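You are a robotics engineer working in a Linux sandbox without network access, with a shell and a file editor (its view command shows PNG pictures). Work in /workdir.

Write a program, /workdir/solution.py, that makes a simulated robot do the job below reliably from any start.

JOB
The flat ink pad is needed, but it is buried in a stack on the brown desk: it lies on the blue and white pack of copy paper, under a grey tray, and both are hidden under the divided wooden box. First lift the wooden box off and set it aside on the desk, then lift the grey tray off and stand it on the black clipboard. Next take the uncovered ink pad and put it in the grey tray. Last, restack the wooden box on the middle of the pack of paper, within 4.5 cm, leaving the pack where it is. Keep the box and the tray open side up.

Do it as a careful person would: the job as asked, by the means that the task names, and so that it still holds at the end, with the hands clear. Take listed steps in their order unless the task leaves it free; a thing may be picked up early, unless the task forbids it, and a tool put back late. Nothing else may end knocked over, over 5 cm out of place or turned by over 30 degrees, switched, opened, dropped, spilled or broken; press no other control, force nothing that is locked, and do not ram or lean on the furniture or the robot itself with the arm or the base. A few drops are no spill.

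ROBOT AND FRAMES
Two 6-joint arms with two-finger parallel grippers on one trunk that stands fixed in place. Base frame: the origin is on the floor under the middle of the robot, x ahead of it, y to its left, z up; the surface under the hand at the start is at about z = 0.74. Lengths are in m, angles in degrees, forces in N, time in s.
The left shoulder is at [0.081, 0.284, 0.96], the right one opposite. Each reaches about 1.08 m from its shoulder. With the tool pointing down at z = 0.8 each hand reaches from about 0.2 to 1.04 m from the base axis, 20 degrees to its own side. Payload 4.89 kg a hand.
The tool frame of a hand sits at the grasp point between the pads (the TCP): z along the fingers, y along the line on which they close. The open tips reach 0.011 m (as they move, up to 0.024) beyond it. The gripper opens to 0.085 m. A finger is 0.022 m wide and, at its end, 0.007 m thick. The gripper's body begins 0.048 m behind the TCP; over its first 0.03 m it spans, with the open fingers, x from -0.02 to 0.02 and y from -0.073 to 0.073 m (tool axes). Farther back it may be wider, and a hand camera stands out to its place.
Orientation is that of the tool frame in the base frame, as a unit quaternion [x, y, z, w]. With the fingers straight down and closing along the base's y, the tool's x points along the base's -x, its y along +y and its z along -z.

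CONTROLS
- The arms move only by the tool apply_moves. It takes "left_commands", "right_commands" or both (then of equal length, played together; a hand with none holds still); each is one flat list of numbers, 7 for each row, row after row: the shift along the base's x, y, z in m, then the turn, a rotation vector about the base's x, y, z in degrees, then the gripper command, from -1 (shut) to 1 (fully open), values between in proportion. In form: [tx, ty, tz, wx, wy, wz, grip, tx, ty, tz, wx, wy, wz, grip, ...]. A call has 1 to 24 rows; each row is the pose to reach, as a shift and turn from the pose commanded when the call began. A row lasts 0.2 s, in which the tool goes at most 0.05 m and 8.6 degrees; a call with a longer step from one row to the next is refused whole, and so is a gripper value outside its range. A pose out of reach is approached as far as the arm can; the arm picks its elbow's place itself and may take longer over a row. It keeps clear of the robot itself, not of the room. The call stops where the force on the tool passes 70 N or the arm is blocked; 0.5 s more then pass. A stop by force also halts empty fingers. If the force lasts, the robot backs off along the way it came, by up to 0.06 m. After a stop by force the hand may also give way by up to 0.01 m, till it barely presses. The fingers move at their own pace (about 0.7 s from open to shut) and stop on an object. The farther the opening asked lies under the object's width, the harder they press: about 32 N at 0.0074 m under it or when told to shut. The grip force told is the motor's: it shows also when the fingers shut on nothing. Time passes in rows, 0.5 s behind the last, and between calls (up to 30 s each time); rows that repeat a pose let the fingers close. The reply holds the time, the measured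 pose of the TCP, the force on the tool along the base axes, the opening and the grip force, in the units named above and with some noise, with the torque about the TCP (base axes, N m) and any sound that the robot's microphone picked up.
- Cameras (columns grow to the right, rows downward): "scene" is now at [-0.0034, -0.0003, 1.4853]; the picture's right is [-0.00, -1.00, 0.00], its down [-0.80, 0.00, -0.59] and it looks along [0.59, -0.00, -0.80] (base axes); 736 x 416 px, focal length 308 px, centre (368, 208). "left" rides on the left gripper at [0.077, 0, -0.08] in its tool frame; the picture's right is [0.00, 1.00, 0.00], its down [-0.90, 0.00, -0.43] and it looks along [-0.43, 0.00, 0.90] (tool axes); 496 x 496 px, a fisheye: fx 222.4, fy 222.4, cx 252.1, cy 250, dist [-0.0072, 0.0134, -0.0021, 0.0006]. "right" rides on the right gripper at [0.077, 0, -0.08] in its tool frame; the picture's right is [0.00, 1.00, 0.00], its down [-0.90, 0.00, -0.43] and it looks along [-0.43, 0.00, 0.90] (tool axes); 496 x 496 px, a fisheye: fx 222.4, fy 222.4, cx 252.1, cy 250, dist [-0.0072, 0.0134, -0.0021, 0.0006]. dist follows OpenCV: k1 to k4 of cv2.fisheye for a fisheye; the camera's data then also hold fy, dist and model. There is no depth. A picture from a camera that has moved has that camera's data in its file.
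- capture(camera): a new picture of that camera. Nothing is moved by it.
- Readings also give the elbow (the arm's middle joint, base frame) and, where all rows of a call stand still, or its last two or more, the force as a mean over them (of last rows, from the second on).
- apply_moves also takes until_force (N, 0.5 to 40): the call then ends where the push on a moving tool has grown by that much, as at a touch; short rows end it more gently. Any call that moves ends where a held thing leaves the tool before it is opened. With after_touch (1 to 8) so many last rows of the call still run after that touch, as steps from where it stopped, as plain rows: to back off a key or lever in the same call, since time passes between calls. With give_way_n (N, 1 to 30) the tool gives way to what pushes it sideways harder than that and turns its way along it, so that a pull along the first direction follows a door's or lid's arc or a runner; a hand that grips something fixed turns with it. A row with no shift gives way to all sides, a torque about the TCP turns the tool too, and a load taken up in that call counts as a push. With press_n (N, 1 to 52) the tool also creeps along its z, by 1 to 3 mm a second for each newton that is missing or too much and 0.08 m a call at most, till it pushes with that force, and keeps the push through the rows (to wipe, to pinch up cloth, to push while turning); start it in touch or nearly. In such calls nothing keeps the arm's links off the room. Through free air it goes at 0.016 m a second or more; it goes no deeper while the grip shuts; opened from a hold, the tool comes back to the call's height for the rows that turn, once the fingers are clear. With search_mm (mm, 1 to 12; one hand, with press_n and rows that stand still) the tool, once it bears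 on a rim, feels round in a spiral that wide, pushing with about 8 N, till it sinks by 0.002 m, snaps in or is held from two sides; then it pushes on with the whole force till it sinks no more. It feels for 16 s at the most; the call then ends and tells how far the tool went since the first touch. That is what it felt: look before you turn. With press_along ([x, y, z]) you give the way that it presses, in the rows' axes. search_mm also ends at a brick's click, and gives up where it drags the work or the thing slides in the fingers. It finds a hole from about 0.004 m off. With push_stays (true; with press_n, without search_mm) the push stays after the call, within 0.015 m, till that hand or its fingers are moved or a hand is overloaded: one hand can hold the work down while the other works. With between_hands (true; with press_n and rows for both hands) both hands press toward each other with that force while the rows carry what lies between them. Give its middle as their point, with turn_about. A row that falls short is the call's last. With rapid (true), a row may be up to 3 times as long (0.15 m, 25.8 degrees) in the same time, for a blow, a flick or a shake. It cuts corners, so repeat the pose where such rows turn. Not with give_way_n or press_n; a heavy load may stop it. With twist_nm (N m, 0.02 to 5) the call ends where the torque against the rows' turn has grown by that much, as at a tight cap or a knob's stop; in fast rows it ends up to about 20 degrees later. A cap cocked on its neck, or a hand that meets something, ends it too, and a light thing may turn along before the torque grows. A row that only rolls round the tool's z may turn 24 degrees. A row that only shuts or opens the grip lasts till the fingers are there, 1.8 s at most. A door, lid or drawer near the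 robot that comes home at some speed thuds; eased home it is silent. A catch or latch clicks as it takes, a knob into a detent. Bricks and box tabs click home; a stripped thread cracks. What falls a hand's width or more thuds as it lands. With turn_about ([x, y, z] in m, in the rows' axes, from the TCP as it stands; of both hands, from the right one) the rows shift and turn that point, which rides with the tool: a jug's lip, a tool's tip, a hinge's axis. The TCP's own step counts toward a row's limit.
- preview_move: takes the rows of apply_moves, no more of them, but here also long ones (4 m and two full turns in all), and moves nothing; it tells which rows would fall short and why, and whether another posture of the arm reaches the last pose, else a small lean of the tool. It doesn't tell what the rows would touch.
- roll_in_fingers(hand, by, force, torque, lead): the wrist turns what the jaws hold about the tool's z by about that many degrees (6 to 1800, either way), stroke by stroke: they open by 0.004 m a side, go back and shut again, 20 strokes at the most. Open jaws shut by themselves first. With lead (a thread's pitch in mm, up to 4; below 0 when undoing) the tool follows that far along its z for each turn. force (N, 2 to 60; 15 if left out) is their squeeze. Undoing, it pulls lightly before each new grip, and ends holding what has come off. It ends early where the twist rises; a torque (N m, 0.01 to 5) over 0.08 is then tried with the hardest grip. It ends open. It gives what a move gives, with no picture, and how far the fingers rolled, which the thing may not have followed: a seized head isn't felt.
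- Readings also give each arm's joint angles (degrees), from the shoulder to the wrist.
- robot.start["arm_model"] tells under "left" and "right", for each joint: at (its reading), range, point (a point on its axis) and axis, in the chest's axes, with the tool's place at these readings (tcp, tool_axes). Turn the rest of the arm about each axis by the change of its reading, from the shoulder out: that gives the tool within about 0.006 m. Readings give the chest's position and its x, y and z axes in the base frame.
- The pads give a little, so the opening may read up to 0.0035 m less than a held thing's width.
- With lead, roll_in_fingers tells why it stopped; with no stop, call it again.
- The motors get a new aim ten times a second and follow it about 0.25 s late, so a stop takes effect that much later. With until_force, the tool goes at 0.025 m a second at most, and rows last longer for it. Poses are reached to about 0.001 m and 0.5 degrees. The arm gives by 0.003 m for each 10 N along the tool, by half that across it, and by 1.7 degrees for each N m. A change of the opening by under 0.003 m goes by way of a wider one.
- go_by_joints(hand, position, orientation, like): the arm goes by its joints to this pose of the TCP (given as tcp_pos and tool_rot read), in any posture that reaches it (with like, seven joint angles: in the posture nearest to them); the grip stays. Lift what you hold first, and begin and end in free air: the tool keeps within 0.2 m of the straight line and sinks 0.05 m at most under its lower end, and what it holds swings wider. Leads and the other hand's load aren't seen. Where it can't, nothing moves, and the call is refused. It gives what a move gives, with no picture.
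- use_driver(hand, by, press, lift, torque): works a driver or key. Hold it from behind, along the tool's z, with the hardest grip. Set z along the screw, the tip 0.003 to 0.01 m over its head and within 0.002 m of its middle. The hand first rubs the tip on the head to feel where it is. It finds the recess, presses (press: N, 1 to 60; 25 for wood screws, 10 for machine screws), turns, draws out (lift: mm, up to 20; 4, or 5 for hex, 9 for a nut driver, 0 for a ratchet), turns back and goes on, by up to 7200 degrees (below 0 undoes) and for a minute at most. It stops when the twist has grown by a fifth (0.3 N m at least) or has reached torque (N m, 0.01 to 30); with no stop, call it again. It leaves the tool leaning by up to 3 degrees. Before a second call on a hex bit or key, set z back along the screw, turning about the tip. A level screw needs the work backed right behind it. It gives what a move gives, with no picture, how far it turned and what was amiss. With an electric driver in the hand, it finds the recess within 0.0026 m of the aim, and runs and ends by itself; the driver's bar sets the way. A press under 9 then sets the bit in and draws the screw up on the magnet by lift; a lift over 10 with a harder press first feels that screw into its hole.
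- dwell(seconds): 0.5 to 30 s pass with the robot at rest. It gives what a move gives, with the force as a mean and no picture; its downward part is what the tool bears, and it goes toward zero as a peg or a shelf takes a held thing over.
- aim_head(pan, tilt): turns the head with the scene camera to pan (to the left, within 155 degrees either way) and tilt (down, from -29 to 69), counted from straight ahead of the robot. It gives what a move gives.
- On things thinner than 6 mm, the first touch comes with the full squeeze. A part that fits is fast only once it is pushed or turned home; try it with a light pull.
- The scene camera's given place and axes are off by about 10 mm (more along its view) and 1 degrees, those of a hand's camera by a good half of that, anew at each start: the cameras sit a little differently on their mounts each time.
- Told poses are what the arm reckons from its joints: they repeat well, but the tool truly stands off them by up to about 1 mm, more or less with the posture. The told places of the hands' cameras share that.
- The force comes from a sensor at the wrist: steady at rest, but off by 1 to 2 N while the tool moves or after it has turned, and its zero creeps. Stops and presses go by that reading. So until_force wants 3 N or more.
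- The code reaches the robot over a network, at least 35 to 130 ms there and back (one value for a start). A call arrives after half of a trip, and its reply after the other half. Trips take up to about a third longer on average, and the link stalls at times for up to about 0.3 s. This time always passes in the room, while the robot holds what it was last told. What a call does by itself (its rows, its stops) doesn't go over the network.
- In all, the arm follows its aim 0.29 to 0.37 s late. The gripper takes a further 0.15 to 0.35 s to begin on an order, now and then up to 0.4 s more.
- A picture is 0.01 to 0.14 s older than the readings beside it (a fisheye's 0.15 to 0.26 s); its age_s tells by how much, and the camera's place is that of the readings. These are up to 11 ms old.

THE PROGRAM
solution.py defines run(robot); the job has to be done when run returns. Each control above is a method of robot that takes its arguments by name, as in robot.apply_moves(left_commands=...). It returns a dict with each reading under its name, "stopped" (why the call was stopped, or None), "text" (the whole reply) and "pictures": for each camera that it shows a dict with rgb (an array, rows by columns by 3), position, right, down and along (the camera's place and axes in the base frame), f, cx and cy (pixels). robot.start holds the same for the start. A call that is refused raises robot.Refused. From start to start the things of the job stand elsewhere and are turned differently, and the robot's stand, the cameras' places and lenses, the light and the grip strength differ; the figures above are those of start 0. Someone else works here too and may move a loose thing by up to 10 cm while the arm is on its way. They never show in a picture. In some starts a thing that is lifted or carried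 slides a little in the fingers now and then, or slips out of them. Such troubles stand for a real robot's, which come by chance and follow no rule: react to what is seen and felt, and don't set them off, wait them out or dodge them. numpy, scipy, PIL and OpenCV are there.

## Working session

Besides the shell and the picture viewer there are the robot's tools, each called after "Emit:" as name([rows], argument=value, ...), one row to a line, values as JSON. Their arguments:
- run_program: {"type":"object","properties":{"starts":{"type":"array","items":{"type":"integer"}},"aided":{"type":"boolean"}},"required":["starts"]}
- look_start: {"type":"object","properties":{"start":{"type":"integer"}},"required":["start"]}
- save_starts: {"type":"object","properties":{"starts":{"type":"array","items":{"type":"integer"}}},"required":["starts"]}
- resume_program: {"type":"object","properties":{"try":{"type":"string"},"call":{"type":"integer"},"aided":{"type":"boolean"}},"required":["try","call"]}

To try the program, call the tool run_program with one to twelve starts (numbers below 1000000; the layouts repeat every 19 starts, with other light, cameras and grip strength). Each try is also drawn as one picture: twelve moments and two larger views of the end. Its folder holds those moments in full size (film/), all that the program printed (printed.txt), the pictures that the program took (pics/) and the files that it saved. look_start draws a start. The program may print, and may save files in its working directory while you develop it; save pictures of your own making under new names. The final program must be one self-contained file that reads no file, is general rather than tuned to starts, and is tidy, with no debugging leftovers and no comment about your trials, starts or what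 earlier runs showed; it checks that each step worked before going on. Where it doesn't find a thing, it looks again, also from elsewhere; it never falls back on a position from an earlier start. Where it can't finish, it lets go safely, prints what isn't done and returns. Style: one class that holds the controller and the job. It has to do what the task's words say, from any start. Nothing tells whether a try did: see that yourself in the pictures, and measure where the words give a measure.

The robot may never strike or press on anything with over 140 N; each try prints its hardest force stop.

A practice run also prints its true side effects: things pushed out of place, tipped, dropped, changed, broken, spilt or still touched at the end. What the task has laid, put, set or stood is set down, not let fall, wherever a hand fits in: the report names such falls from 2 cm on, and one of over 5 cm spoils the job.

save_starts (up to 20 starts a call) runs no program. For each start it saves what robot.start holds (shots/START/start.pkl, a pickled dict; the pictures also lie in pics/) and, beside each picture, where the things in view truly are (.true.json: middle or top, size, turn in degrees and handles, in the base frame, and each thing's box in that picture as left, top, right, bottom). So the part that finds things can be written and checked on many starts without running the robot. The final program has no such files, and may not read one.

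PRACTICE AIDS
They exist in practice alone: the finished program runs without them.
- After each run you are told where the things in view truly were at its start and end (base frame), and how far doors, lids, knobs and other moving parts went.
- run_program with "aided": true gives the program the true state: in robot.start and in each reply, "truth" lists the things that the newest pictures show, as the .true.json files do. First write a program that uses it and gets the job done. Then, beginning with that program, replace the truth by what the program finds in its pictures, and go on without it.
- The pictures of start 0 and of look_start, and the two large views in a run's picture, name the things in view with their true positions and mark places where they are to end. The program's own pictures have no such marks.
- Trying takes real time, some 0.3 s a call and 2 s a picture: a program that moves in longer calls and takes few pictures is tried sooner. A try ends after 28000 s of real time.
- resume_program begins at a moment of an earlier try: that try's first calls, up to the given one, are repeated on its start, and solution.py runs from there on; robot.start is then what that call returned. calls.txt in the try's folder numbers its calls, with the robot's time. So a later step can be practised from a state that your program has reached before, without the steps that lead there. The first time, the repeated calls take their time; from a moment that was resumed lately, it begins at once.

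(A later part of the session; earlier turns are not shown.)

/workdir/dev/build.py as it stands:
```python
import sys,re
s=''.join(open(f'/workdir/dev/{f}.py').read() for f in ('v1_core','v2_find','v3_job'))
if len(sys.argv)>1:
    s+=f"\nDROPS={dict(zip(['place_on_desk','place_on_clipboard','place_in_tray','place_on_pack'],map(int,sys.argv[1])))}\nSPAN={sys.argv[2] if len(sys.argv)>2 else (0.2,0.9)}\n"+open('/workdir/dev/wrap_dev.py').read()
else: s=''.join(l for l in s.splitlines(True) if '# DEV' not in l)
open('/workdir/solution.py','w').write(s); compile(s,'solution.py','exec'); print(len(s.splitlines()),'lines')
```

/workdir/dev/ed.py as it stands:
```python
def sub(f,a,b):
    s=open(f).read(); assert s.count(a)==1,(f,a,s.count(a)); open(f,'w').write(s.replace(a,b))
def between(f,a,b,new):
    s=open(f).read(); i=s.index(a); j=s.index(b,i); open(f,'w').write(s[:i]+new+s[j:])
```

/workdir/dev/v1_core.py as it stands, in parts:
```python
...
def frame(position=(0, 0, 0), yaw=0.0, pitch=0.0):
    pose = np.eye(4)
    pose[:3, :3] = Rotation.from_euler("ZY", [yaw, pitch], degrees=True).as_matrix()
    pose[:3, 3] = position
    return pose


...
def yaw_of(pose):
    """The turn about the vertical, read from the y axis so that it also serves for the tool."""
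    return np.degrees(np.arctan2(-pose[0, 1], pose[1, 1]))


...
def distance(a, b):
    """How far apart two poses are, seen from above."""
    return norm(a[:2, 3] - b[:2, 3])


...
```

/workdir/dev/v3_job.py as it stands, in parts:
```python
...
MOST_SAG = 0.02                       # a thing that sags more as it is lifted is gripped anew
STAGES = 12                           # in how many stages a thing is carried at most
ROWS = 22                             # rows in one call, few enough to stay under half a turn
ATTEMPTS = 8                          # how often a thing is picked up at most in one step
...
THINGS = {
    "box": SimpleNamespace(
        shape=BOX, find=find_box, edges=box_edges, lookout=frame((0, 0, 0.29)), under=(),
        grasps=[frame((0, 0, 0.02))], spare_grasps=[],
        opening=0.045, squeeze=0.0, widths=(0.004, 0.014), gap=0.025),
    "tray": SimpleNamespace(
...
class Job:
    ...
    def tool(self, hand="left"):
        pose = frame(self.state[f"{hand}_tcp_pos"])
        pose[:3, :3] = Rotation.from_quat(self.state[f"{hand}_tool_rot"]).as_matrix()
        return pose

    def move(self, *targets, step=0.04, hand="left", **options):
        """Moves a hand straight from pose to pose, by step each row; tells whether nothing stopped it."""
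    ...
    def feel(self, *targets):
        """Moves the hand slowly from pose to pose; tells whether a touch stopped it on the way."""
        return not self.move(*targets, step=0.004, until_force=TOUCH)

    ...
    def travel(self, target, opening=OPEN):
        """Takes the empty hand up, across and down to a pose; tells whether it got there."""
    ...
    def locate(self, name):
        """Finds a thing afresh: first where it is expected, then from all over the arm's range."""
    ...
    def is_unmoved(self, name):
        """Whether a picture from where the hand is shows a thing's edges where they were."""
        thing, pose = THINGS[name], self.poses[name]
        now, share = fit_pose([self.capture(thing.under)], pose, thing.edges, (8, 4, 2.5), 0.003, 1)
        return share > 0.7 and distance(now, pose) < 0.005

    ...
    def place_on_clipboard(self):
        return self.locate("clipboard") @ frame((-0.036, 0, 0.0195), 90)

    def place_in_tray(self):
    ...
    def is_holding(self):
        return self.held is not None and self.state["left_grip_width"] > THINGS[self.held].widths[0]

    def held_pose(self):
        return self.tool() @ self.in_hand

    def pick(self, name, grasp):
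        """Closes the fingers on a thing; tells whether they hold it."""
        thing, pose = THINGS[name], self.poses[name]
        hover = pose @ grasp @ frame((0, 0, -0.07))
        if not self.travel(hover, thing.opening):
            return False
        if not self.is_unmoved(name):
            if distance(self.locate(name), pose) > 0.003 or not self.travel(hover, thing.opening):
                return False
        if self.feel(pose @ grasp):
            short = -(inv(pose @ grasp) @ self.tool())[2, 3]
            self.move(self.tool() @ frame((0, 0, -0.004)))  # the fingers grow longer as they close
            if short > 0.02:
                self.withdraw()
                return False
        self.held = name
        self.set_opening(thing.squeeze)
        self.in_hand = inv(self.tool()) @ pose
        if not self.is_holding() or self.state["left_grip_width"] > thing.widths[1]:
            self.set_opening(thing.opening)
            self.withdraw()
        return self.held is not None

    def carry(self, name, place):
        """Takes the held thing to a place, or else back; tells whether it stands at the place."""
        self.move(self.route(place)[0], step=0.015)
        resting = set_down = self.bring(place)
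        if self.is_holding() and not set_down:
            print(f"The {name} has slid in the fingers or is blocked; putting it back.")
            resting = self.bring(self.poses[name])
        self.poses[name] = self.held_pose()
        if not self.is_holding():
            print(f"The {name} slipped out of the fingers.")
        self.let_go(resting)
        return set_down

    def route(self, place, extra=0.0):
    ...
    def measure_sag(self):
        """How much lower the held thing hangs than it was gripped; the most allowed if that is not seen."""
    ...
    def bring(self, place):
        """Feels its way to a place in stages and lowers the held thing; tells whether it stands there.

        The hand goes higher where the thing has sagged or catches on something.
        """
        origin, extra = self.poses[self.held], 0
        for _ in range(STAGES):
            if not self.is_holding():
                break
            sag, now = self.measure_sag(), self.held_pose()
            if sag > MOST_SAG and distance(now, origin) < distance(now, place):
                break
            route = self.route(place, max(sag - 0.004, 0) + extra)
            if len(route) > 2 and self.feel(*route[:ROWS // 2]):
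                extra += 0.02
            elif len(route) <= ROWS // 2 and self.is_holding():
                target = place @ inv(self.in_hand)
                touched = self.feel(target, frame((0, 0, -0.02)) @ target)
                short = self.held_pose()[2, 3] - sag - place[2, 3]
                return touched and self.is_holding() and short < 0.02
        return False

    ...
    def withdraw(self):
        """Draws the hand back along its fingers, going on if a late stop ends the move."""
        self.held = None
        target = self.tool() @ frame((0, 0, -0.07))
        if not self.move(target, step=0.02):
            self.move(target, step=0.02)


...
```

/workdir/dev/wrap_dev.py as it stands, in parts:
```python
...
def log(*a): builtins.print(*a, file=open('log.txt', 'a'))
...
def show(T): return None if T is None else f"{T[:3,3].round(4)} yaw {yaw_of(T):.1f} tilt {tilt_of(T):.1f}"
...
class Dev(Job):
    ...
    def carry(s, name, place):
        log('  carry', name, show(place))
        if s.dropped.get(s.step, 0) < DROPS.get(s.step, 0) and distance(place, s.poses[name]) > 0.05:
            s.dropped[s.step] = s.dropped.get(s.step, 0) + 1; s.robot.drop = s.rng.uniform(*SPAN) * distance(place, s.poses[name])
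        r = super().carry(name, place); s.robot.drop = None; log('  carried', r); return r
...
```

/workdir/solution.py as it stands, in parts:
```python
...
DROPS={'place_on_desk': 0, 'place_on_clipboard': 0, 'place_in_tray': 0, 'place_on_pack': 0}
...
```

```bash
cd /workdir/dev; python3 - <<'EOF'
from ed import *
J='v3_job.py'
between(J,'    def pick(self','        self.held = name\n','''    def reach(self, name, target, watch):
        """Sets the open fingers round a thing; with watch, only while it is still seen at its place."""
        if not self.travel(target @ frame((0, 0, -HOVER)), THINGS[name].opening):
            return False
        if watch and not self.is_unmoved(name):
            return False
        if self.feel(target):
            self.move(self.tool() @ frame((0, 0, -0.004)))  # the fingers grow longer as they close
        if norm((self.tool() - target)[:3, 3]) > 0.024 or (watch and not self.is_unmoved(name)):
            self.withdraw()
            return False
        return True

    def pick(self, name, grasp):
        """Closes the fingers on a thing; tells whether they hold it."""
        thing, pose = THINGS[name], self.poses[name]
        if not self.reach(name, pose @ grasp, watch=True):
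            if distance(self.locate(name), pose) > 0.003 or not self.reach(name, pose @ grasp, watch=False):
                return False
''')
sub(J,'target = self.tool() @ frame((0, 0, -0.07))','target = self.tool() @ frame((0, 0, -HOVER))')
sub(J,'ROWS = 22 ','HOVER = 0.07                          # from how far the hand comes in along its fingers\nROWS = 22 ')
sub(J,'pose, thing.edges, (8, 4, 2.5), 0.003, 1)','pose, thing.edges, (12, 6, 2.5), 0.003, 1, in_view=0.25)')
sub(J,'''            if not self.is_holding():
                break
            sag, now = self.measure_sag(), self.held_pose()
            if sag > MOST_SAG and distance(now, origin) < distance(now, place):
''','''            sag, now = self.measure_sag(), self.held_pose()
            if not self.is_holding() or (sag > MOST_SAG and distance(now, origin) < distance(now, place)):
''')
sub(J,'''        return self.locate("clipboard") @ frame((-0.036, 0, 0.0195), 90)
''','''        """On the clipboard, beside its clip; or back on the stack for now, if the tray may be hiding it."""
        try:
            return self.locate("clipboard") @ frame((-0.036, 0, 0.0195), 90)
        except RuntimeError:
            if distance(self.poses["tray"], self.expected["tray"]) < 0.05:
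                raise
            return self.expected["tray"]
''')
W='wrap_dev.py'
sub(W,'''        log('  carry', name, show(place))
''','''        if s.dropped.get(s.step, 0) < 1 and DROPS.get(s.step) == 9:
            s.dropped[s.step] = 99; dest = {'tray': 'clipboard', 'ink pad': 'tray', 'box': 'pack'}[name]
            a = np.radians(yaw_of(s.poses[dest]) + s.rng.uniform(-40, 40) if name == 'tray' else s.rng.uniform(0, 360)); d = frame(np.array([np.cos(a), np.sin(a), 0]) * s.rng.uniform(0.06, 0.1))
            place = d @ place; s.poses[dest] = d @ s.poses[dest]; log('  INJECTED SHIFT', d[:2, 3])
        log('  carry', name, show(place))
''')
EOF
python3 build.py 0999
```

```text
1036 lines
```

Emit:
run_program(starts=[33,35,39,43], aided=true)

```text
start 33: the program ran to its end; ended at 534 s after 324 calls; force stops 0; side effects: none; picture: runs/025_start33/film.png
truly, at the start (base frame, m): divided box middle [0.555, 0.137, 0.892], turned 0.0 degrees; brown desk middle [0.52, -0.415, 0.37], turned -90.0 degrees; ball tray middle [0.55, 0.132, 0.825], turned 0.0 degrees; clipboard middle [0.571, 0.389, 0.746], turned 176.0 degrees; ream of paper middle [0.5, 0.13, 0.766], turned 0.0 degrees; clipboard clip middle [0.47, 0.396, 0.751], turned to -0.0 degrees (shut 0.0, open 30.0); computer mouse middle [0.479, -0.278, 0.758], turned -78.0 degrees; computer power button middle [0.427, -0.385, 0.817], slid to -0.0 (shut 0.0, open 0.003)
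truly, at the end (base frame, m): divided box middle [0.439, 0.078, 0.841], turned 90.0 degrees; brown desk middle [0.52, -0.415, 0.37], turned -90.0 degrees; ball tray middle [0.606, 0.389, 0.761], turned -94.0 degrees; clipboard middle [0.571, 0.389, 0.746], turned 176.0 degrees; ink pad middle [0.605, 0.389, 0.757], turned 86.0 degrees; ream of paper middle [0.5, 0.13, 0.766], turned 0.0 degrees; computer screen middle [0.442, -0.57, 0.964], turned to -0.2 degrees (shut 0.0, open 12.0); clipboard clip middle [0.47, 0.396, 0.751], turned to -0.0 degrees (shut 0.0, open 30.0)
truly, parts that move: clipboard clip turns from 0 (shut) to 30 (open) degrees: -0 at the start, -0 to -0 on the way, -0 at the end; computer power button slides from 0 (shut) to 3 (open) mm: -0 at the start, -0 to -0 on the way, -0 at the end; computer screen turns from 0 (shut) to 12 (open) degrees: -0.2 at the start, -0.2 to -0.2 on the way, -0.2 at the end
The tray slipped out of the fingers.
The ink pad slipped out of the fingers.
The job is done.

start 35: the program ran to its end; ended at 808 s after 452 calls; force stops 0; side effects: none; picture: runs/025_start35/film.png
truly, at the start (base frame, m): divided box middle [0.555, 0.137, 0.892], turned 0.0 degrees; brown desk middle [0.52, -0.415, 0.37], turned -90.0 degrees; ball tray middle [0.55, 0.132, 0.825], turned 0.0 degrees; clipboard middle [0.42, 0.369, 0.746], turned -165.0 degrees; ream of paper middle [0.5, 0.13, 0.766], turned 0.0 degrees; computer mouse middle [0.479, -0.278, 0.758], turned -78.0 degrees; computer power button middle [0.427, -0.385, 0.817], slid to -0.0 (shut 0.0, open 0.003); clipboard clip middle [0.322, 0.342, 0.751], turned to -0.0 degrees (shut 0.0, open 30.0); mouse cord middle [0.358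, -0.41, 0.751]; computer screen middle [0.442, -0.57, 0.964], turned to -0.2 degrees (shut 0.0, open 12.0)
truly, at the end (base frame, m): divided box middle [0.445, 0.201, 0.841], turned 90.0 degrees; brown desk middle [0.52, -0.415, 0.37], turned -90.0 degrees; ball tray middle [0.455, 0.378, 0.761], turned -75.0 degrees; clipboard middle [0.42, 0.369, 0.746], turned -165.0 degrees; ink pad middle [0.458, 0.378, 0.757], turned -75.0 degrees; ream of paper middle [0.5, 0.13, 0.766], turned 0.0 degrees; computer screen middle [0.442, -0.57, 0.964], turned to -0.2 degrees (shut 0.0, open 12.0); clipboard clip middle [0.322, 0.342, 0.751], turned to -0.0 degrees (shut 0.0, open 30.0)
truly, parts that move: computer power button slides from 0 (shut) to 3 (open) mm: -0 at the start, -0 to -0 on the way, -0 at the end; clipboard clip turns from 0 (shut) to 30 (open) degrees: -0 at the start, -0 to -0 on the way, -0 at the end; computer screen turns from 0 (shut) to 12 (open) degrees: -0.2 at the start, -0.2 to -0.2 on the way, -0.2 at the end
The ink pad has slid in the fingers or is blocked; putting it back.
The job is done.

start 39: the program ran to its end; ended at 800 s after 482 calls; force stops 0; side effects: none; picture: runs/025_start39/film.png
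truly, at the start (base frame, m): divided box middle [0.555, 0.137, 0.892], turned 0.0 degrees; brown desk middle [0.52, -0.415, 0.37], turned -90.0 degrees; ball tray middle [0.55, 0.132, 0.825], turned 0.0 degrees; clipboard middle [0.402, 0.369, 0.746], turned -165.0 degrees; ream of paper middle [0.5, 0.13, 0.766], turned 0.0 degrees; computer mouse middle [0.479, -0.278, 0.758], turned -78.0 degrees; computer power button middle [0.427, -0.385, 0.817], slid to -0.0 (shut 0.0, open 0.003); clipboard clip middle [0.305, 0.342, 0.751], turned to -0.0 degrees (shut 0.0, open 30.0)
truly, at the end (base frame, m): divided box middle [0.554, 0.191, 0.841], turned 90.0 degrees; brown desk middle [0.52, -0.415, 0.37], turned -90.0 degrees; ball tray middle [0.437, 0.379, 0.761], turned -75.0 degrees; clipboard middle [0.401, 0.369, 0.746], turned -164.0 degrees; ink pad middle [0.438, 0.379, 0.757], turned -74.0 degrees; ream of paper middle [0.5, 0.13, 0.766], turned 0.0 degrees; computer screen middle [0.442, -0.57, 0.964], turned to -0.2 degrees (shut 0.0, open 12.0); clipboard clip middle [0.304, 0.341, 0.751], turned to -0.0 degrees (shut 0.0, open 30.0)
truly, parts that move: computer power button slides from 0 (shut) to 3 (open) mm: -0 at the start, -0 to -0 on the way, -0 at the end; clipboard clip turns from 0 (shut) to 30 (open) degrees: -0 at the start, -0 to -0 on the way, -0 at the end; computer screen turns from 0 (shut) to 12 (open) degrees: -0.2 at the start, -0.2 to -0.2 on the way, -0.2 at the end
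The ink pad has slid in the fingers or is blocked; putting it back.
The ink pad slipped out of the fingers.
The job is done.

start 43: the program ran to its end; ended at 622 s after 385 calls; force stops 0; side effects: none; picture: runs/025_start43/film.png
truly, at the start (base frame, m): divided box middle [0.595, 0.313, 0.892], turned -180.0 degrees; brown desk middle [0.63, 0.865, 0.37], turned 90.0 degrees; clipboard middle [0.58, 0.042, 0.746], turned -20.0 degrees; ream of paper middle [0.65, 0.32, 0.766], turned 180.0 degrees; clipboard clip middle [0.675, 0.007, 0.751], turned to -0.0 degrees (shut 0.0, open 30.0); computer mouse middle [0.671, 0.728, 0.758], turned 102.0 degrees
truly, at the end (base frame, m): divided box middle [0.747, 0.291, 0.841], turned -90.0 degrees; brown desk middle [0.63, 0.865, 0.37], turned 90.0 degrees; ball tray middle [0.548, 0.056, 0.761], turned -110.0 degrees; clipboard middle [0.58, 0.042, 0.746], turned -20.0 degrees; ink pad middle [0.549, 0.055, 0.757], turned -110.0 degrees; ream of paper middle [0.65, 0.32, 0.766], turned -180.0 degrees
truly, parts that move: clipboard clip turns from 0 (shut) to 30 (open) degrees: -0 at the start, -0 to -0 on the way, -0 at the end; computer screen turns from 0 (shut) to 12 (open) degrees: -0.2 at the start, -0.2 to -0.2 on the way, -0.2 at the end; computer power button slides from 0 (shut) to 3 (open) mm: -0 at the start, -0 to -0 on the way, -0 at the end
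The tray slipped out of the fingers.
The ink pad has slid in the fingers or is blocked; putting it back.
The job is done.
```

```bash
cd /workdir/dev; wc -l v1_core.py v2_find.py v3_job.py build.py wrap_dev.py; cat v1_core.py
```

```text
  335 v1_core.py
  221 v2_find.py
  412 v3_job.py
    6 build.py
   65 wrap_dev.py
 1039 total
"""Digs the ink pad out of its stack and restacks the wooden box.

The box is set aside on the desk, the tray is stood on the clipboard, the pad is put in the tray
and the box goes onto the middle of the pack of paper. One arm does all of it. Things are found
by fitting their known shapes to the pictures of that arm's hand camera.

Poses are 4 x 4 matrices in the base frame, with a thing's origin in its middle. Lengths are in
metres and angles in degrees.
"""
import itertools
from types import SimpleNamespace

import cv2
import numpy as np
from numpy.linalg import inv, norm
from scipy import ndimage
from scipy.optimize import least_squares
from scipy.spatial.transform import Rotation

DESK_Z = 0.74
PACK_TOP = DESK_Z + 0.052

# Solid shapes, as blocks given by (middle, half size).
BOX = (((0, 0, -0.024), (0.099, 0.1793, 0.025)), ((0, 0, 0), (0.0917, 0.0036, 0.049)))
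TRAY = (((0, 0, 0), (0.08, 0.11, 0.0175)),)
PAD = (((0, 0, 0), (0.055, 0.072, 0.008)),)
PACK = (((0, 0, 0), (0.15, 0.106, 0.026)),)
BOARD = (((0, 0, 0), (0.13, 0.085, 0.002)),)

TRAY_FLOOR = -0.0125          # height of the tray's floor in its own frame
FELT = (0, -0.0355, 0.006)    # middle of the red felt in the frame of the open ink pad


# ---------------------------------------------------------------- geometry

def frame(position=(0, 0, 0), yaw=0.0, pitch=0.0):
    pose = np.eye(4)
    pose[:3, :3] = Rotation.from_euler("ZY", [yaw, pitch], degrees=True).as_matrix()
    pose[:3, 3] = position
    return pose


def nudge(change):
    """The pose for a shift followed by a rotation vector in radians."""
    pose = np.eye(4)
    pose[:3, :3] = cv2.Rodrigues(np.asarray(change[3:6], float))[0]
    pose[:3, 3] = change[:3]
    return pose


def transform(pose, points):
    return np.asarray(points) @ pose[:3, :3].T + pose[:3, 3]


def wrap(angle, period=360):
    return (angle + period / 2) % period - period / 2


def yaw_of(pose):
    """The turn about the vertical, read from the y axis so that it also serves for the tool."""
    return np.degrees(np.arctan2(-pose[0, 1], pose[1, 1]))


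def tilt_of(pose):
    return np.degrees(np.arccos(np.clip(pose[2, 2], -1, 1)))


def distance(a, b):
    """How far apart two poses are, seen from above."""
    return norm(a[:2, 3] - b[:2, 3])


def level(pose):
    return frame(pose[:3, 3], yaw_of(pose))


def at_height(pose, z):
    return frame((0, 0, z - pose[2, 3])) @ pose


def stands_at(pose, place, within=0.015):
    """Whether a thing stands level at a place, however it is turned."""
    return distance(pose, place) < within and abs(pose[2, 3] - place[2, 3]) < 0.012 and tilt_of(pose) < 7


def turn_between(start, end):
    return Rotation.from_matrix(end[:3, :3] @ start[:3, :3].T)


def line(start, end, step, turn=8):
    """Tool poses from start to end, at most step and turn apart, that never wind up the wrist."""
    shift = end[:3, 3] - start[:3, 3]
    spin = yaw_of(end) - yaw_of(start)
    lean = turn_between(start, frame(yaw=-spin) @ end).as_rotvec()
    count = int(max(norm(shift) / step, (abs(spin) + np.degrees(norm(lean))) / turn)) + 1
    return [frame(start[:3, 3] + shift * part, spin * part) @ nudge([0, 0, 0, *lean * part])
            @ frame(-start[:3, 3]) @ start for part in np.arange(1, count + 1) / count]


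def block_points(block, count=2):
    return block[0] + np.array(list(itertools.product(np.linspace(-1, 1, count), repeat=3))) * block[1]


def corners(pose, shape):
    """The corners of a shape's blocks, lower and upper ones in turn."""
    return transform(pose, np.concatenate([block_points(block) for block in shape]))


def clearance(points, pose, shape):
    """How near the nearest of the points comes to a shape."""
    local = transform(inv(pose), points)
    return min(norm(np.maximum(abs(local - middle) - half, 0), axis=1).min() for middle, half in shape)


def overlaps(points, pose, shape, margin):
    """Whether one of the points comes within the margin of a shape, seen from above."""
    return clearance(points * (1, 1, 0), at_height(level(pose), 0), shape) < margin


def gripper_shape(opening):
    """The gripper's body, fingers and finger links, in the tool's frame."""
    tip = np.interp(opening, (0.02, 0.06, 0.085), (0.024, 0.019, 0.011))
    shape = [((0, 0, -0.1), (0.02, 0.075, 0.05))]
    for side in (-1, 1):
        shape.append(((0, side * (opening / 2 + 0.004), tip - 0.02), (0.011, 0.004, 0.02)))
        shape.append(((0, side * (opening / 2 + 0.014), tip - 0.067), (0.02, 0.018, 0.03)))
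    return shape


# ---------------------------------------------------------------- pictures

def white_balance(picture):
    """The gains that turn a picture's median colour into the warm grey of the room."""
    pixels = cv2.blur(np.float32(picture["rgb"]), (5, 5)).reshape(-1, 3)
    pixels = pixels[(pixels.min(axis=1) > 12) & (pixels.max(axis=1) < 240)]
    return np.array([1.045, 1, 0.97]) / np.median(pixels / pixels[:, 1:2], axis=0)


def make_view(picture, mount, gain):
    """A white-balanced picture with its camera; mount corrects the camera's told place."""
    told = frame(picture["position"])
    told[:3, :3] = np.column_stack([picture["right"], picture["down"], picture["along"]])
    rgb = picture["rgb"].astype(np.float32) * np.float32(gain)
    usable = np.ones(rgb.shape[:2], np.uint8)
    fisheye = picture.get("model") == "fisheye"
    if fisheye:
        rows, columns = np.indices(usable.shape)
        usable[np.hypot(columns - picture["cx"], rows - picture["cy"]) > 0.485 * len(usable)] = 0
    return SimpleNamespace(
        rgb=rgb, usable=usable, camera=told @ mount, dist=picture["dist"] if fisheye else None,
        focal=np.array([picture["f"], picture.get("fy", picture["f"])]),
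        centre=np.array([picture["cx"], picture["cy"]]))


def project(view, points):
    local = (np.asarray(points) - view.camera[:3, 3]) @ view.camera[:3, :3]
    if view.dist is None:
        scale = 1 / np.maximum(local[..., 2], 1e-3)
    else:
        radius = np.hypot(local[..., 0], local[..., 1]) + 1e-9
        angle = np.arctan2(radius, local[..., 2])
        scale = angle * np.polyval([*view.dist[::-1], 1], angle ** 2) / radius
    return view.centre + view.focal * local[..., :2] * scale[..., None]


def sample(image, pixels):
    return cv2.remap(image, pixels.astype(np.float32), None, cv2.INTER_LINEAR)


def without(view, pose, shape, margin=0.004):
    """The view with the part that a known thing covers marked as unusable."""
    usable = view.usable.copy()
    for middle, half in shape:
        points = transform(pose, block_points((middle, np.add(half, margin)), 5))
        cv2.fillConvexPoly(usable, cv2.convexHull(np.int32(project(view, points).round())), 0)
    return SimpleNamespace(**{**vars(view), "usable": usable})


def grid(reach, cell, yaw=0):
    """The x and y of a square grid's cells, in axes that are turned by yaw against the grid."""
    steps = np.arange(-round(reach / cell), round(reach / cell) + 1) * cell
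    points = (steps + 1j * steps[:, None]) * np.exp(-1j * np.radians(yaw))
    return points.real, points.imag


def plan(view, plane, reach, cell):
    """The picture's pixels for a square grid on a plane: columns along its x, rows along its y."""
    x, y = grid(reach, cell)
    return project(view, transform(plane, np.dstack([x, y, 0 * x]))).astype(np.float32)


def woodness(rgb):
    green, blue = rgb[..., 1], rgb[..., 2]
    return np.clip(((green - blue) / (green + blue + 20) - 0.04) / 0.12, 0, 1)


def warmth(rgb):
    return np.maximum(rgb[..., 0] - rgb[..., 2], 0) / 80


def redness(rgb):
    red, green = rgb[..., 0], rgb[..., 1]
    return (red - green) / (red + green + 10)


def lightness(rgb):
    return np.log(rgb.mean(axis=-1) + 10)


# ---------------------------------------------------------------- fitting shapes to edges

def silhouette(shape, eye):
    """Points on the outline that a shape has from the eye, with tangents and outward directions."""
    found = []
    for block, axis, side_a, side_b in itertools.product(shape, range(3), (-1, 1), (-1, 1)):
        middle, half = np.array(block)
        corner = np.insert([side_a, side_b], axis, 0)
        if np.count_nonzero((eye - middle) * corner > half) != 1:
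            continue
        along = np.eye(3)[axis]
        steps = np.linspace(-1, 1, int(half[axis] / 0.003) + 3)[1:-1, None]
        points = middle + (corner + steps * along) * half
        outward = np.cross(along, points - eye)
        outward *= np.sign(outward @ (corner * half))[:, None]
        clear = np.ones(len(points), bool)
        for other in shape:
            if other is not block:
                bounds = other[0] + np.outer([-1, 1], np.add(other[1], 0.002))
                hits = (bounds[:, None] - eye) / (points - eye + 1e-12)
                clear &= hits.min(axis=0).max(axis=1) > hits.max(axis=0).min(axis=1)
        found.append(np.stack([points, 0 * points + along, outward])[:, clear])
    return np.concatenate(found, axis=1)


def rectangle(middle, half_x, half_y, corner, spacing=0.005):
    """Points on the straight sides of a level rectangle, with tangents and outward directions."""
    found = []
    for outward in np.array([[1, 0, 0], [-1, 0, 0], [0, 1, 0], [0, -1, 0]]):
        along = abs(outward[[1, 0, 2]])
        length = along @ (half_x, half_y, 0) - corner
        steps = np.linspace(-length, length, int(2 * length / spacing) + 1)[:, None]
        points = middle + outward * (half_x, half_y, 0) + steps * along
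        found.append(np.stack([points, 0 * points + along, 0 * points + outward]))
    return np.concatenate(found, axis=1)


def match_edges(view, pose, outline, image, least, reach):
    """Looks across an outline, within reach pixels, for a step in the image of at least least.

    In a one-channel image the step has to fall outwards; in a colour image it may go either way.
    Returns the outline's points that have one, its pixels and directions, and how many were seen.
    """
    points, along, outward = outline
    pixels = project(view, transform(pose, points))
    across = (project(view, transform(pose, points + 1e-3 * along)) - pixels)[:, ::-1] * (1, -1)
    away = project(view, transform(pose, points + 1e-3 * outward)) - pixels
    across *= (np.sign((across * away).sum(axis=1)) / (norm(across, axis=1) + 1e-9))[:, None]
    offsets = np.arange(-reach - 3, reach + 3.1, 0.25)
    lines = pixels[:, None] + offsets[:, None] * across[:, None]
    step = -10 * ndimage.gaussian_filter1d(sample(image, lines), 4, axis=1, order=1)
    if step.ndim == 3:
        step = norm(step, axis=2)
    usable = ndimage.minimum_filter1d(sample(view.usable, lines), 13, axis=1)
    step = (step * usable * (1 - 0.3 * (offsets / reach) ** 2))[:, 12:-12]
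    seen = usable[:, len(offsets) // 2] > 0
    good = seen & (step.max(axis=1) > least)
    targets = pixels + offsets[12:-12][step.argmax(axis=1), None] * across
    return points[good], targets[good], across[good], np.count_nonzero(seen)


def edge_errors(view, pose, match):
    points, targets, across, _ = match
    return ((project(view, transform(pose, points)) - targets) * across).sum(axis=1)


def fit_pose(views, pose, edges, reaches, lift=0.05, lean=20, shift=0.1, in_view=0.6):
    """Fits a thing's edges to the views, within ever fewer pixels.

    lift, lean and shift say about how far its height, tilt and place may stray from the given pose.
    Returns the pose and the share of the outline that lies on an edge in the pictures, where
    in_view is how much of the outline is taken to be seen at least.
    """
    change = np.zeros(6)
    slack = np.array([shift, shift, lift, np.radians(lean), np.radians(lean), 1.0])
    for reach in reaches:
        now = pose @ nudge(change)
        outlines = [(view, edge) for view in views for edge in edges(view, now, reach)]
        matches = [(view, match_edges(view, now, *edge, reach)) for view, edge in outlines]

        def errors(x):
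            moved = pose @ nudge(x)
            misses = np.concatenate([edge_errors(view, moved, match) for view, match in matches])
            return np.concatenate([soften(misses, reach), 2 * x / slack])

        change = least_squares(errors, change, x_scale=0.01, max_nfev=15).x
    pose = pose @ nudge(change)
    hits = sum(np.count_nonzero(abs(edge_errors(view, pose, match)) < 1.5) for view, match in matches)
    seen = sum(match[3] for _, match in matches)
    return pose, hits / max(seen, in_view * sum(edge[0].shape[1] for _, edge in outlines))


def soften(misses, reach):
    """Shrinks large pixel errors, so that wrongly matched edges count for little."""
    scale = max(0.7, reach / 4)
    return np.sign(misses) * np.sqrt(np.log1p((misses / scale) ** 2))


def box_edges(view, pose, reach):
    outline = silhouette(BOX, (inv(pose) @ view.camera)[:3, 3])
    return [(outline, woodness(view.rgb) if reach > 3 else warmth(view.rgb), 0.12)]


def fit_mount(views, box):
    """Finds how the hand camera sits on its mount from views of the box from different sides.

    Returns the correction of the camera's place and the share of the outlines that agree with it.
    """
    change = np.zeros(12)
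    slack = np.array([0.1] * 3 + [1.0] * 3 + [0.008] * 3 + [0.012] * 3)

    def mounted(x):
        return [SimpleNamespace(**{**vars(view), "camera": view.camera @ nudge(x[6:])}) for view in views]

    for reach in (16, 8, 4, 2.5, 2.5):
        now = box @ nudge(change)
        matches = [match_edges(view, now, *box_edges(view, now, reach)[0], reach) for view in mounted(change)]

        def misses(x):
            pairs = zip(mounted(x), matches)
            return np.concatenate([edge_errors(view, box @ nudge(x), match) for view, match in pairs])

        change = least_squares(lambda x: np.concatenate([soften(misses(x), reach), 2 * x / slack]),
                               change, x_scale=0.01, max_nfev=20).x
    hits = np.count_nonzero(abs(misses(change)) < 1.5)
    return nudge(change[6:]), hits / max(1, sum(match[3] for match in matches))
```

```bash
cd /workdir/dev; cat v2_find.py
```

```text
# ---------------------------------------------------------------- finding things

def beyond(x, y, half_x, half_y):
    """How far points lie outside a rectangle about the origin; negative inside."""
    return np.maximum(abs(x) - half_x, abs(y) - half_y)


def band(depth, inner, outer):
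    """Weights that average over the cells between two depths."""
    cells = (depth >= inner) & (depth < outer)
    return cells / np.count_nonzero(cells)


def contrast(image, size, level):
    """Near 1 where the image is above its surroundings by level, near -1 where it is below."""
    return np.tanh((cv2.GaussianBlur(image, None, size / 4) - cv2.GaussianBlur(image, None, size)) / level)


def search_level(views, z, layers, pattern, yaws, count=1):
    """The poses under the camera, at the height z, where a pattern matches best, with their scores.

    layers makes some images from a plan view, and pattern gives the weights for each of them.
    """
    reach, cell = 0.48, 0.003
    plane = frame([*np.mean([view.camera[:2, 3] for view in views], axis=0), z])
    total = seen = 0
    for view in views:
        pixels = plan(view, plane, reach, cell)
        usable = cv2.erode(sample(view.usable, pixels), np.ones((5, 5)))
        total = total + np.array(layers(sample(view.rgb, pixels))) * usable
        seen = seen + usable
    images = np.float32(total / np.maximum(seen, 1))
    near = np.uint8(np.hypot(*grid(reach, cell)) < 0.33)
    found = []
    for yaw in yaws:
        score = sum(cv2.filter2D(image, -1, np.float32(weights), borderType=cv2.BORDER_CONSTANT)
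                    for image, weights in zip(images, pattern(*grid(0.2, cell, yaw))))
        _, best, _, spot = cv2.minMaxLoc(score, near)
        found.append((plane @ frame([*(np.array(spot) * cell - reach), 0], yaw), best))
    chosen = []
    for pose, score in sorted(found, key=lambda item: -item[1]):
        if all(distance(pose, other) > 0.015 or abs(wrap(yaw_of(pose) - yaw_of(other))) > 15 for other, _ in chosen):
            chosen.append((pose, score))
    return chosen[:count]


def largest_patch(view, mask, plane, reach, cell):
    """The middle and the direction of the length (y) of a mask's largest patch on a plane, and its area."""
    image = sample(np.uint8(mask) * view.usable, plan(view, plane, reach, cell))
    image = cv2.morphologyEx(image, cv2.MORPH_OPEN, np.ones((3, 3)))
    contours, _ = cv2.findContours(image, cv2.RETR_EXTERNAL, cv2.CHAIN_APPROX_SIMPLE)
    if not contours:
        return None, 0
    contour = max(contours, key=cv2.contourArea)
    middle, (width, height), angle = cv2.minAreaRect(contour)
    place = frame([*(np.array(middle) * cell - reach), 0], angle + 90 * (width > height))
    return plane @ place, cv2.contourArea(contour) * cell ** 2


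def best_fit(fits, least):
    pose, share = max(fits, key=lambda fit: fit[1], default=(None, 0))
    best_fit.last = sorted([round(float(f[1]), 3) for f in fits])[::-1]  # DEV
    return pose if share >= least else None


def wood_patch(view, z):
    mask = woodness(cv2.blur(view.rgb, (3, 3))) > 0.35
    pose, area = largest_patch(view, mask, frame([0.6, 0, z]), 1.0, 0.005)
    return pose if area > 0.02 else None


def find_box(views):
    guesses = [wood_patch(view, DESK_Z + height) for view in views for height in (0.05, 0.1, 0.15)]
    return best_fit([fit_pose(views, guess, box_edges, (30, 20, 10, 5, 2.5, 2.5))
                     for guess in guesses if guess is not None], 0.75)


def tray_edges(view, pose, reach):
    rim = rectangle((0, 0, 0.0165), 0.0798, 0.1098, 0.02)
    floor = rectangle((0, 0, TRAY_FLOOR), 0.075, 0.105, 0.02)
    eye = (inv(pose) @ view.camera)[:3, 3]
    floor = floor[:, ((floor[0] - eye) * floor[2]).sum(axis=1) > 0.01]
    return [(rim, np.log(view.rgb + 10), 0.25), (floor, -lightness(view.rgb), 0.1)]


def find_tray(views):
    def layers(rgb):
        light = lightness(rgb)
        grey = np.ptp(rgb, axis=2) < 0.2 * rgb.mean(axis=2) + 3
        return contrast(light, 4, 0.05), grey - abs(contrast(light, 3, 0.08))

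    def pattern(x, y):
        depth = beyond(x, y, 0.08, 0.11)
        return band(depth, -0.008, 0) - band(depth, -0.027, -0.015), band(depth, -1, -0.03) / 2

    guesses = [pose @ frame([0, 0, -0.0175]) for height in (0.038, 0.07, 0.102)
               for pose, _ in search_level(views, DESK_Z + height, layers, pattern, range(0, 180, 6), 2)]
    return best_fit([fit_pose(views, guess, tray_edges, (14, 8, 4, 2.5, 2.5)) for guess in guesses], 0.7)


def board_edges(view, pose, reach):
    board = rectangle((0, 0, 0.001), 0.13, 0.085, 0.015)
    clip = rectangle((0.1005, 0, 0.0045), 0.0233, 0.0492, 0.006, 0.002)
    clip = clip[:, (clip[2, :, 0] <= 0) | (abs(clip[0, :, 1]) > 0.02)]
    return [(board, -redness(cv2.GaussianBlur(view.rgb, None, 1.0)), 0.015), (clip, lightness(view.rgb), 0.1)]


def beyond_clip(x, y):
    """How far points of the clipboard lie outside the clip's plate, tab and wire."""
    plate = np.minimum(beyond(x - 0.1105, y, 0.0135, 0.05), beyond(x - 0.13, y, 0.014, 0.016))
    return np.minimum(plate, abs(beyond(x - 0.1, y, 0.0205, 0.0465)) - 0.0025)


def clip_likeness(view, pose):
    """How well the picture correlates with a bright clip on a dark clipboard at this pose."""
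    pixels = plan(view, pose @ frame((0.1, 0, 0.005)), 0.07, 0.001)
    x, y = grid(0.07, 0.001)
    depth = beyond_clip(x + 0.1, y)
    near = depth < 0.012
    seen = near & (sample(view.usable, pixels) > 0)
    if seen.sum() < 0.5 * near.sum():
        return 0.0
    light = cv2.GaussianBlur(lightness(sample(view.rgb, pixels)), None, 1.5)
    return np.corrcoef(np.tanh(-depth / 0.003)[seen], light[seen])[0, 1]


def find_board(views):
    """The clipboard, with x towards its clip."""
    def layers(rgb):
        detail = contrast(lightness(rgb), 2.5, 0.1)
        return detail, abs(detail), contrast(np.clip(redness(rgb), -0.02, 0.12), 5, 0.01)

    def pattern(x, y):
        depth, clip = beyond(x, y, 0.13, 0.085), beyond_clip(x, y)
        return (band(clip, -0.004, 0) - band(clip, 0.002, 0.008),
                -0.4 * band(beyond(x + 0.028, y, 0.09, 0.073), -1, 0),
                0.3 * (band(depth, 0.002, 0.012) - band(depth, -0.012, -0.002)))

    poses = [fit_pose(views, guess @ frame((0, 0, -0.004)), board_edges, (5, 3, 2.5), 0.001, 0.2)[0]
             for guess, _ in search_level(views, DESK_Z + 0.006, layers, pattern, range(0, 360, 4), 8)]
    return best_fit([(pose, max(clip_likeness(view, pose) for view in views)) for pose in poses], 0.62)


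def pack_edges(view, pose, reach):
    return [(rectangle((0, 0, 0.025), 0.149, 0.105, 0.01), view.rgb[..., 2] / 255, 0.08)]


def find_pack(views):
    """The pack of paper, with y towards its white half."""
    def layers(rgb):
        blue = rgb[..., 2]
        printed = np.clip((blue - rgb[..., 0]) / (blue + 10) * 6 - 1, 0, 1)
        white = np.clip(blue / np.percentile(blue, 99.5) * 4 - 1.8, 0, 1) * (1 - printed)
        return 2 * (printed + white) - 1, white - printed

    def pattern(x, y):
        depth = beyond(x, y, 0.15, 0.106)
        inside = band(depth, -1, 0)
        return inside - band(depth, 0, 0.012) / 4, inside * np.sign(y + 0.012)

    (guess, score), = search_level(views, PACK_TOP, layers, pattern, range(0, 360, 4))
    pose, share = fit_pose(views, guess @ frame((0, 0, -0.026)), pack_edges, (10, 5, 2.5, 2.5), 0.001, 0.2)
    best_fit.last = round(score, 2), round(share, 2); find_pack.pose = pose  # DEV
    return pose if score > 0.48 and share > 0.58 else None


def felt(rgb):
    return (rgb[..., 0] - rgb[..., 1] - 2 * abs(rgb[..., 1] - rgb[..., 2])) / (rgb[..., 0] + 60)


def pad_edges(view, pose, reach):
    red = np.maximum(view.rgb[..., 0] - view.rgb[..., 1], 0) / 100
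    edges = [(rectangle(FELT, 0.05, 0.0315, 0.004, 0.002), red, 0.1)]
    if reach < 5:
        lid = rectangle((0, 0.0375, 0.002), 0.055, 0.035, 0.006, 0.004)
        edges.append((lid[:, lid[2, :, 1] >= 0], np.log(view.rgb + 10), 0.12))
    return edges


def find_pad(views):
    """The open ink pad, with y towards its lid."""
    view = views[0]
    mask = felt(cv2.blur(view.rgb, (3, 3))) > 0.25
    fits = []
    for height in (0.025, 0.066):
        patch, area = largest_patch(view, mask, frame([*view.camera[:2, 3], DESK_Z + height]), 0.45, 0.002)
        for turn in (0, 180) if area > 0.001 else ():
            guess = patch @ frame(yaw=90 + turn) @ inv(frame(FELT))
            pose, share = fit_pose(views, guess, pad_edges, (20, 10, 5, 3, 2.5))
            lid = sample(view.rgb, plan(view, pose @ frame([0, 0.037, -0.004]), 0.024, 0.002))
            ink = sample(view.rgb, plan(view, pose @ frame(FELT), 0.024, 0.002))
            dark = (lid.max(axis=2) < 0.9 * ink[..., 0].mean()) & (np.ptp(lid, axis=2) < 0.2 * lid.mean(axis=2) + 3)
            fits.append((pose, share + 0.3 * (dark.mean() - 1)))
    return best_fit(fits, 0.7)


def find_free_desk(views, plane):
    """The pose on the desk, near the plane's origin, with most bare desk under and around the box."""
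    reach, cell = 0.5, 0.005
    brown = 0
    for view in views:
        red, green, blue = cv2.split(cv2.GaussianBlur(view.rgb, None, 2))
        tint = (red - green - np.maximum(green - blue, 0)) / (red + green + 10)
        brown = np.maximum(brown, sample(tint * view.usable, plan(view, plane, reach, cell)))
    find_free_desk.brown = brown  # DEV
    for least in (0.045, 0.035, 0.025):
        bare = cv2.morphologyEx(np.uint8(brown > least), cv2.MORPH_CLOSE, np.ones((5, 5)))
        room = cv2.distanceTransform(bare, cv2.DIST_L2, cv2.DIST_MASK_PRECISE) * cell
        places = []
        for yaw in range(0, 180, 3):
            footprint = np.uint8(beyond(*grid(0.21, cell, yaw), 0.1, 0.18) < cell / 2)
            narrowest = cv2.erode(room, footprint, borderValue=0)
            spot = cv2.minMaxLoc(narrowest + 0.5 * cv2.filter2D(room, -1, footprint / footprint.sum()))[3]
            places.append((plane @ frame([*(np.array(spot) * cell - reach), 0], yaw), narrowest[spot[::-1]]))
        place = best_fit(places, 0.014)
        best_fit.last = [least] + best_fit.last  # DEV
        if place is not None:
            return place
    return None
```

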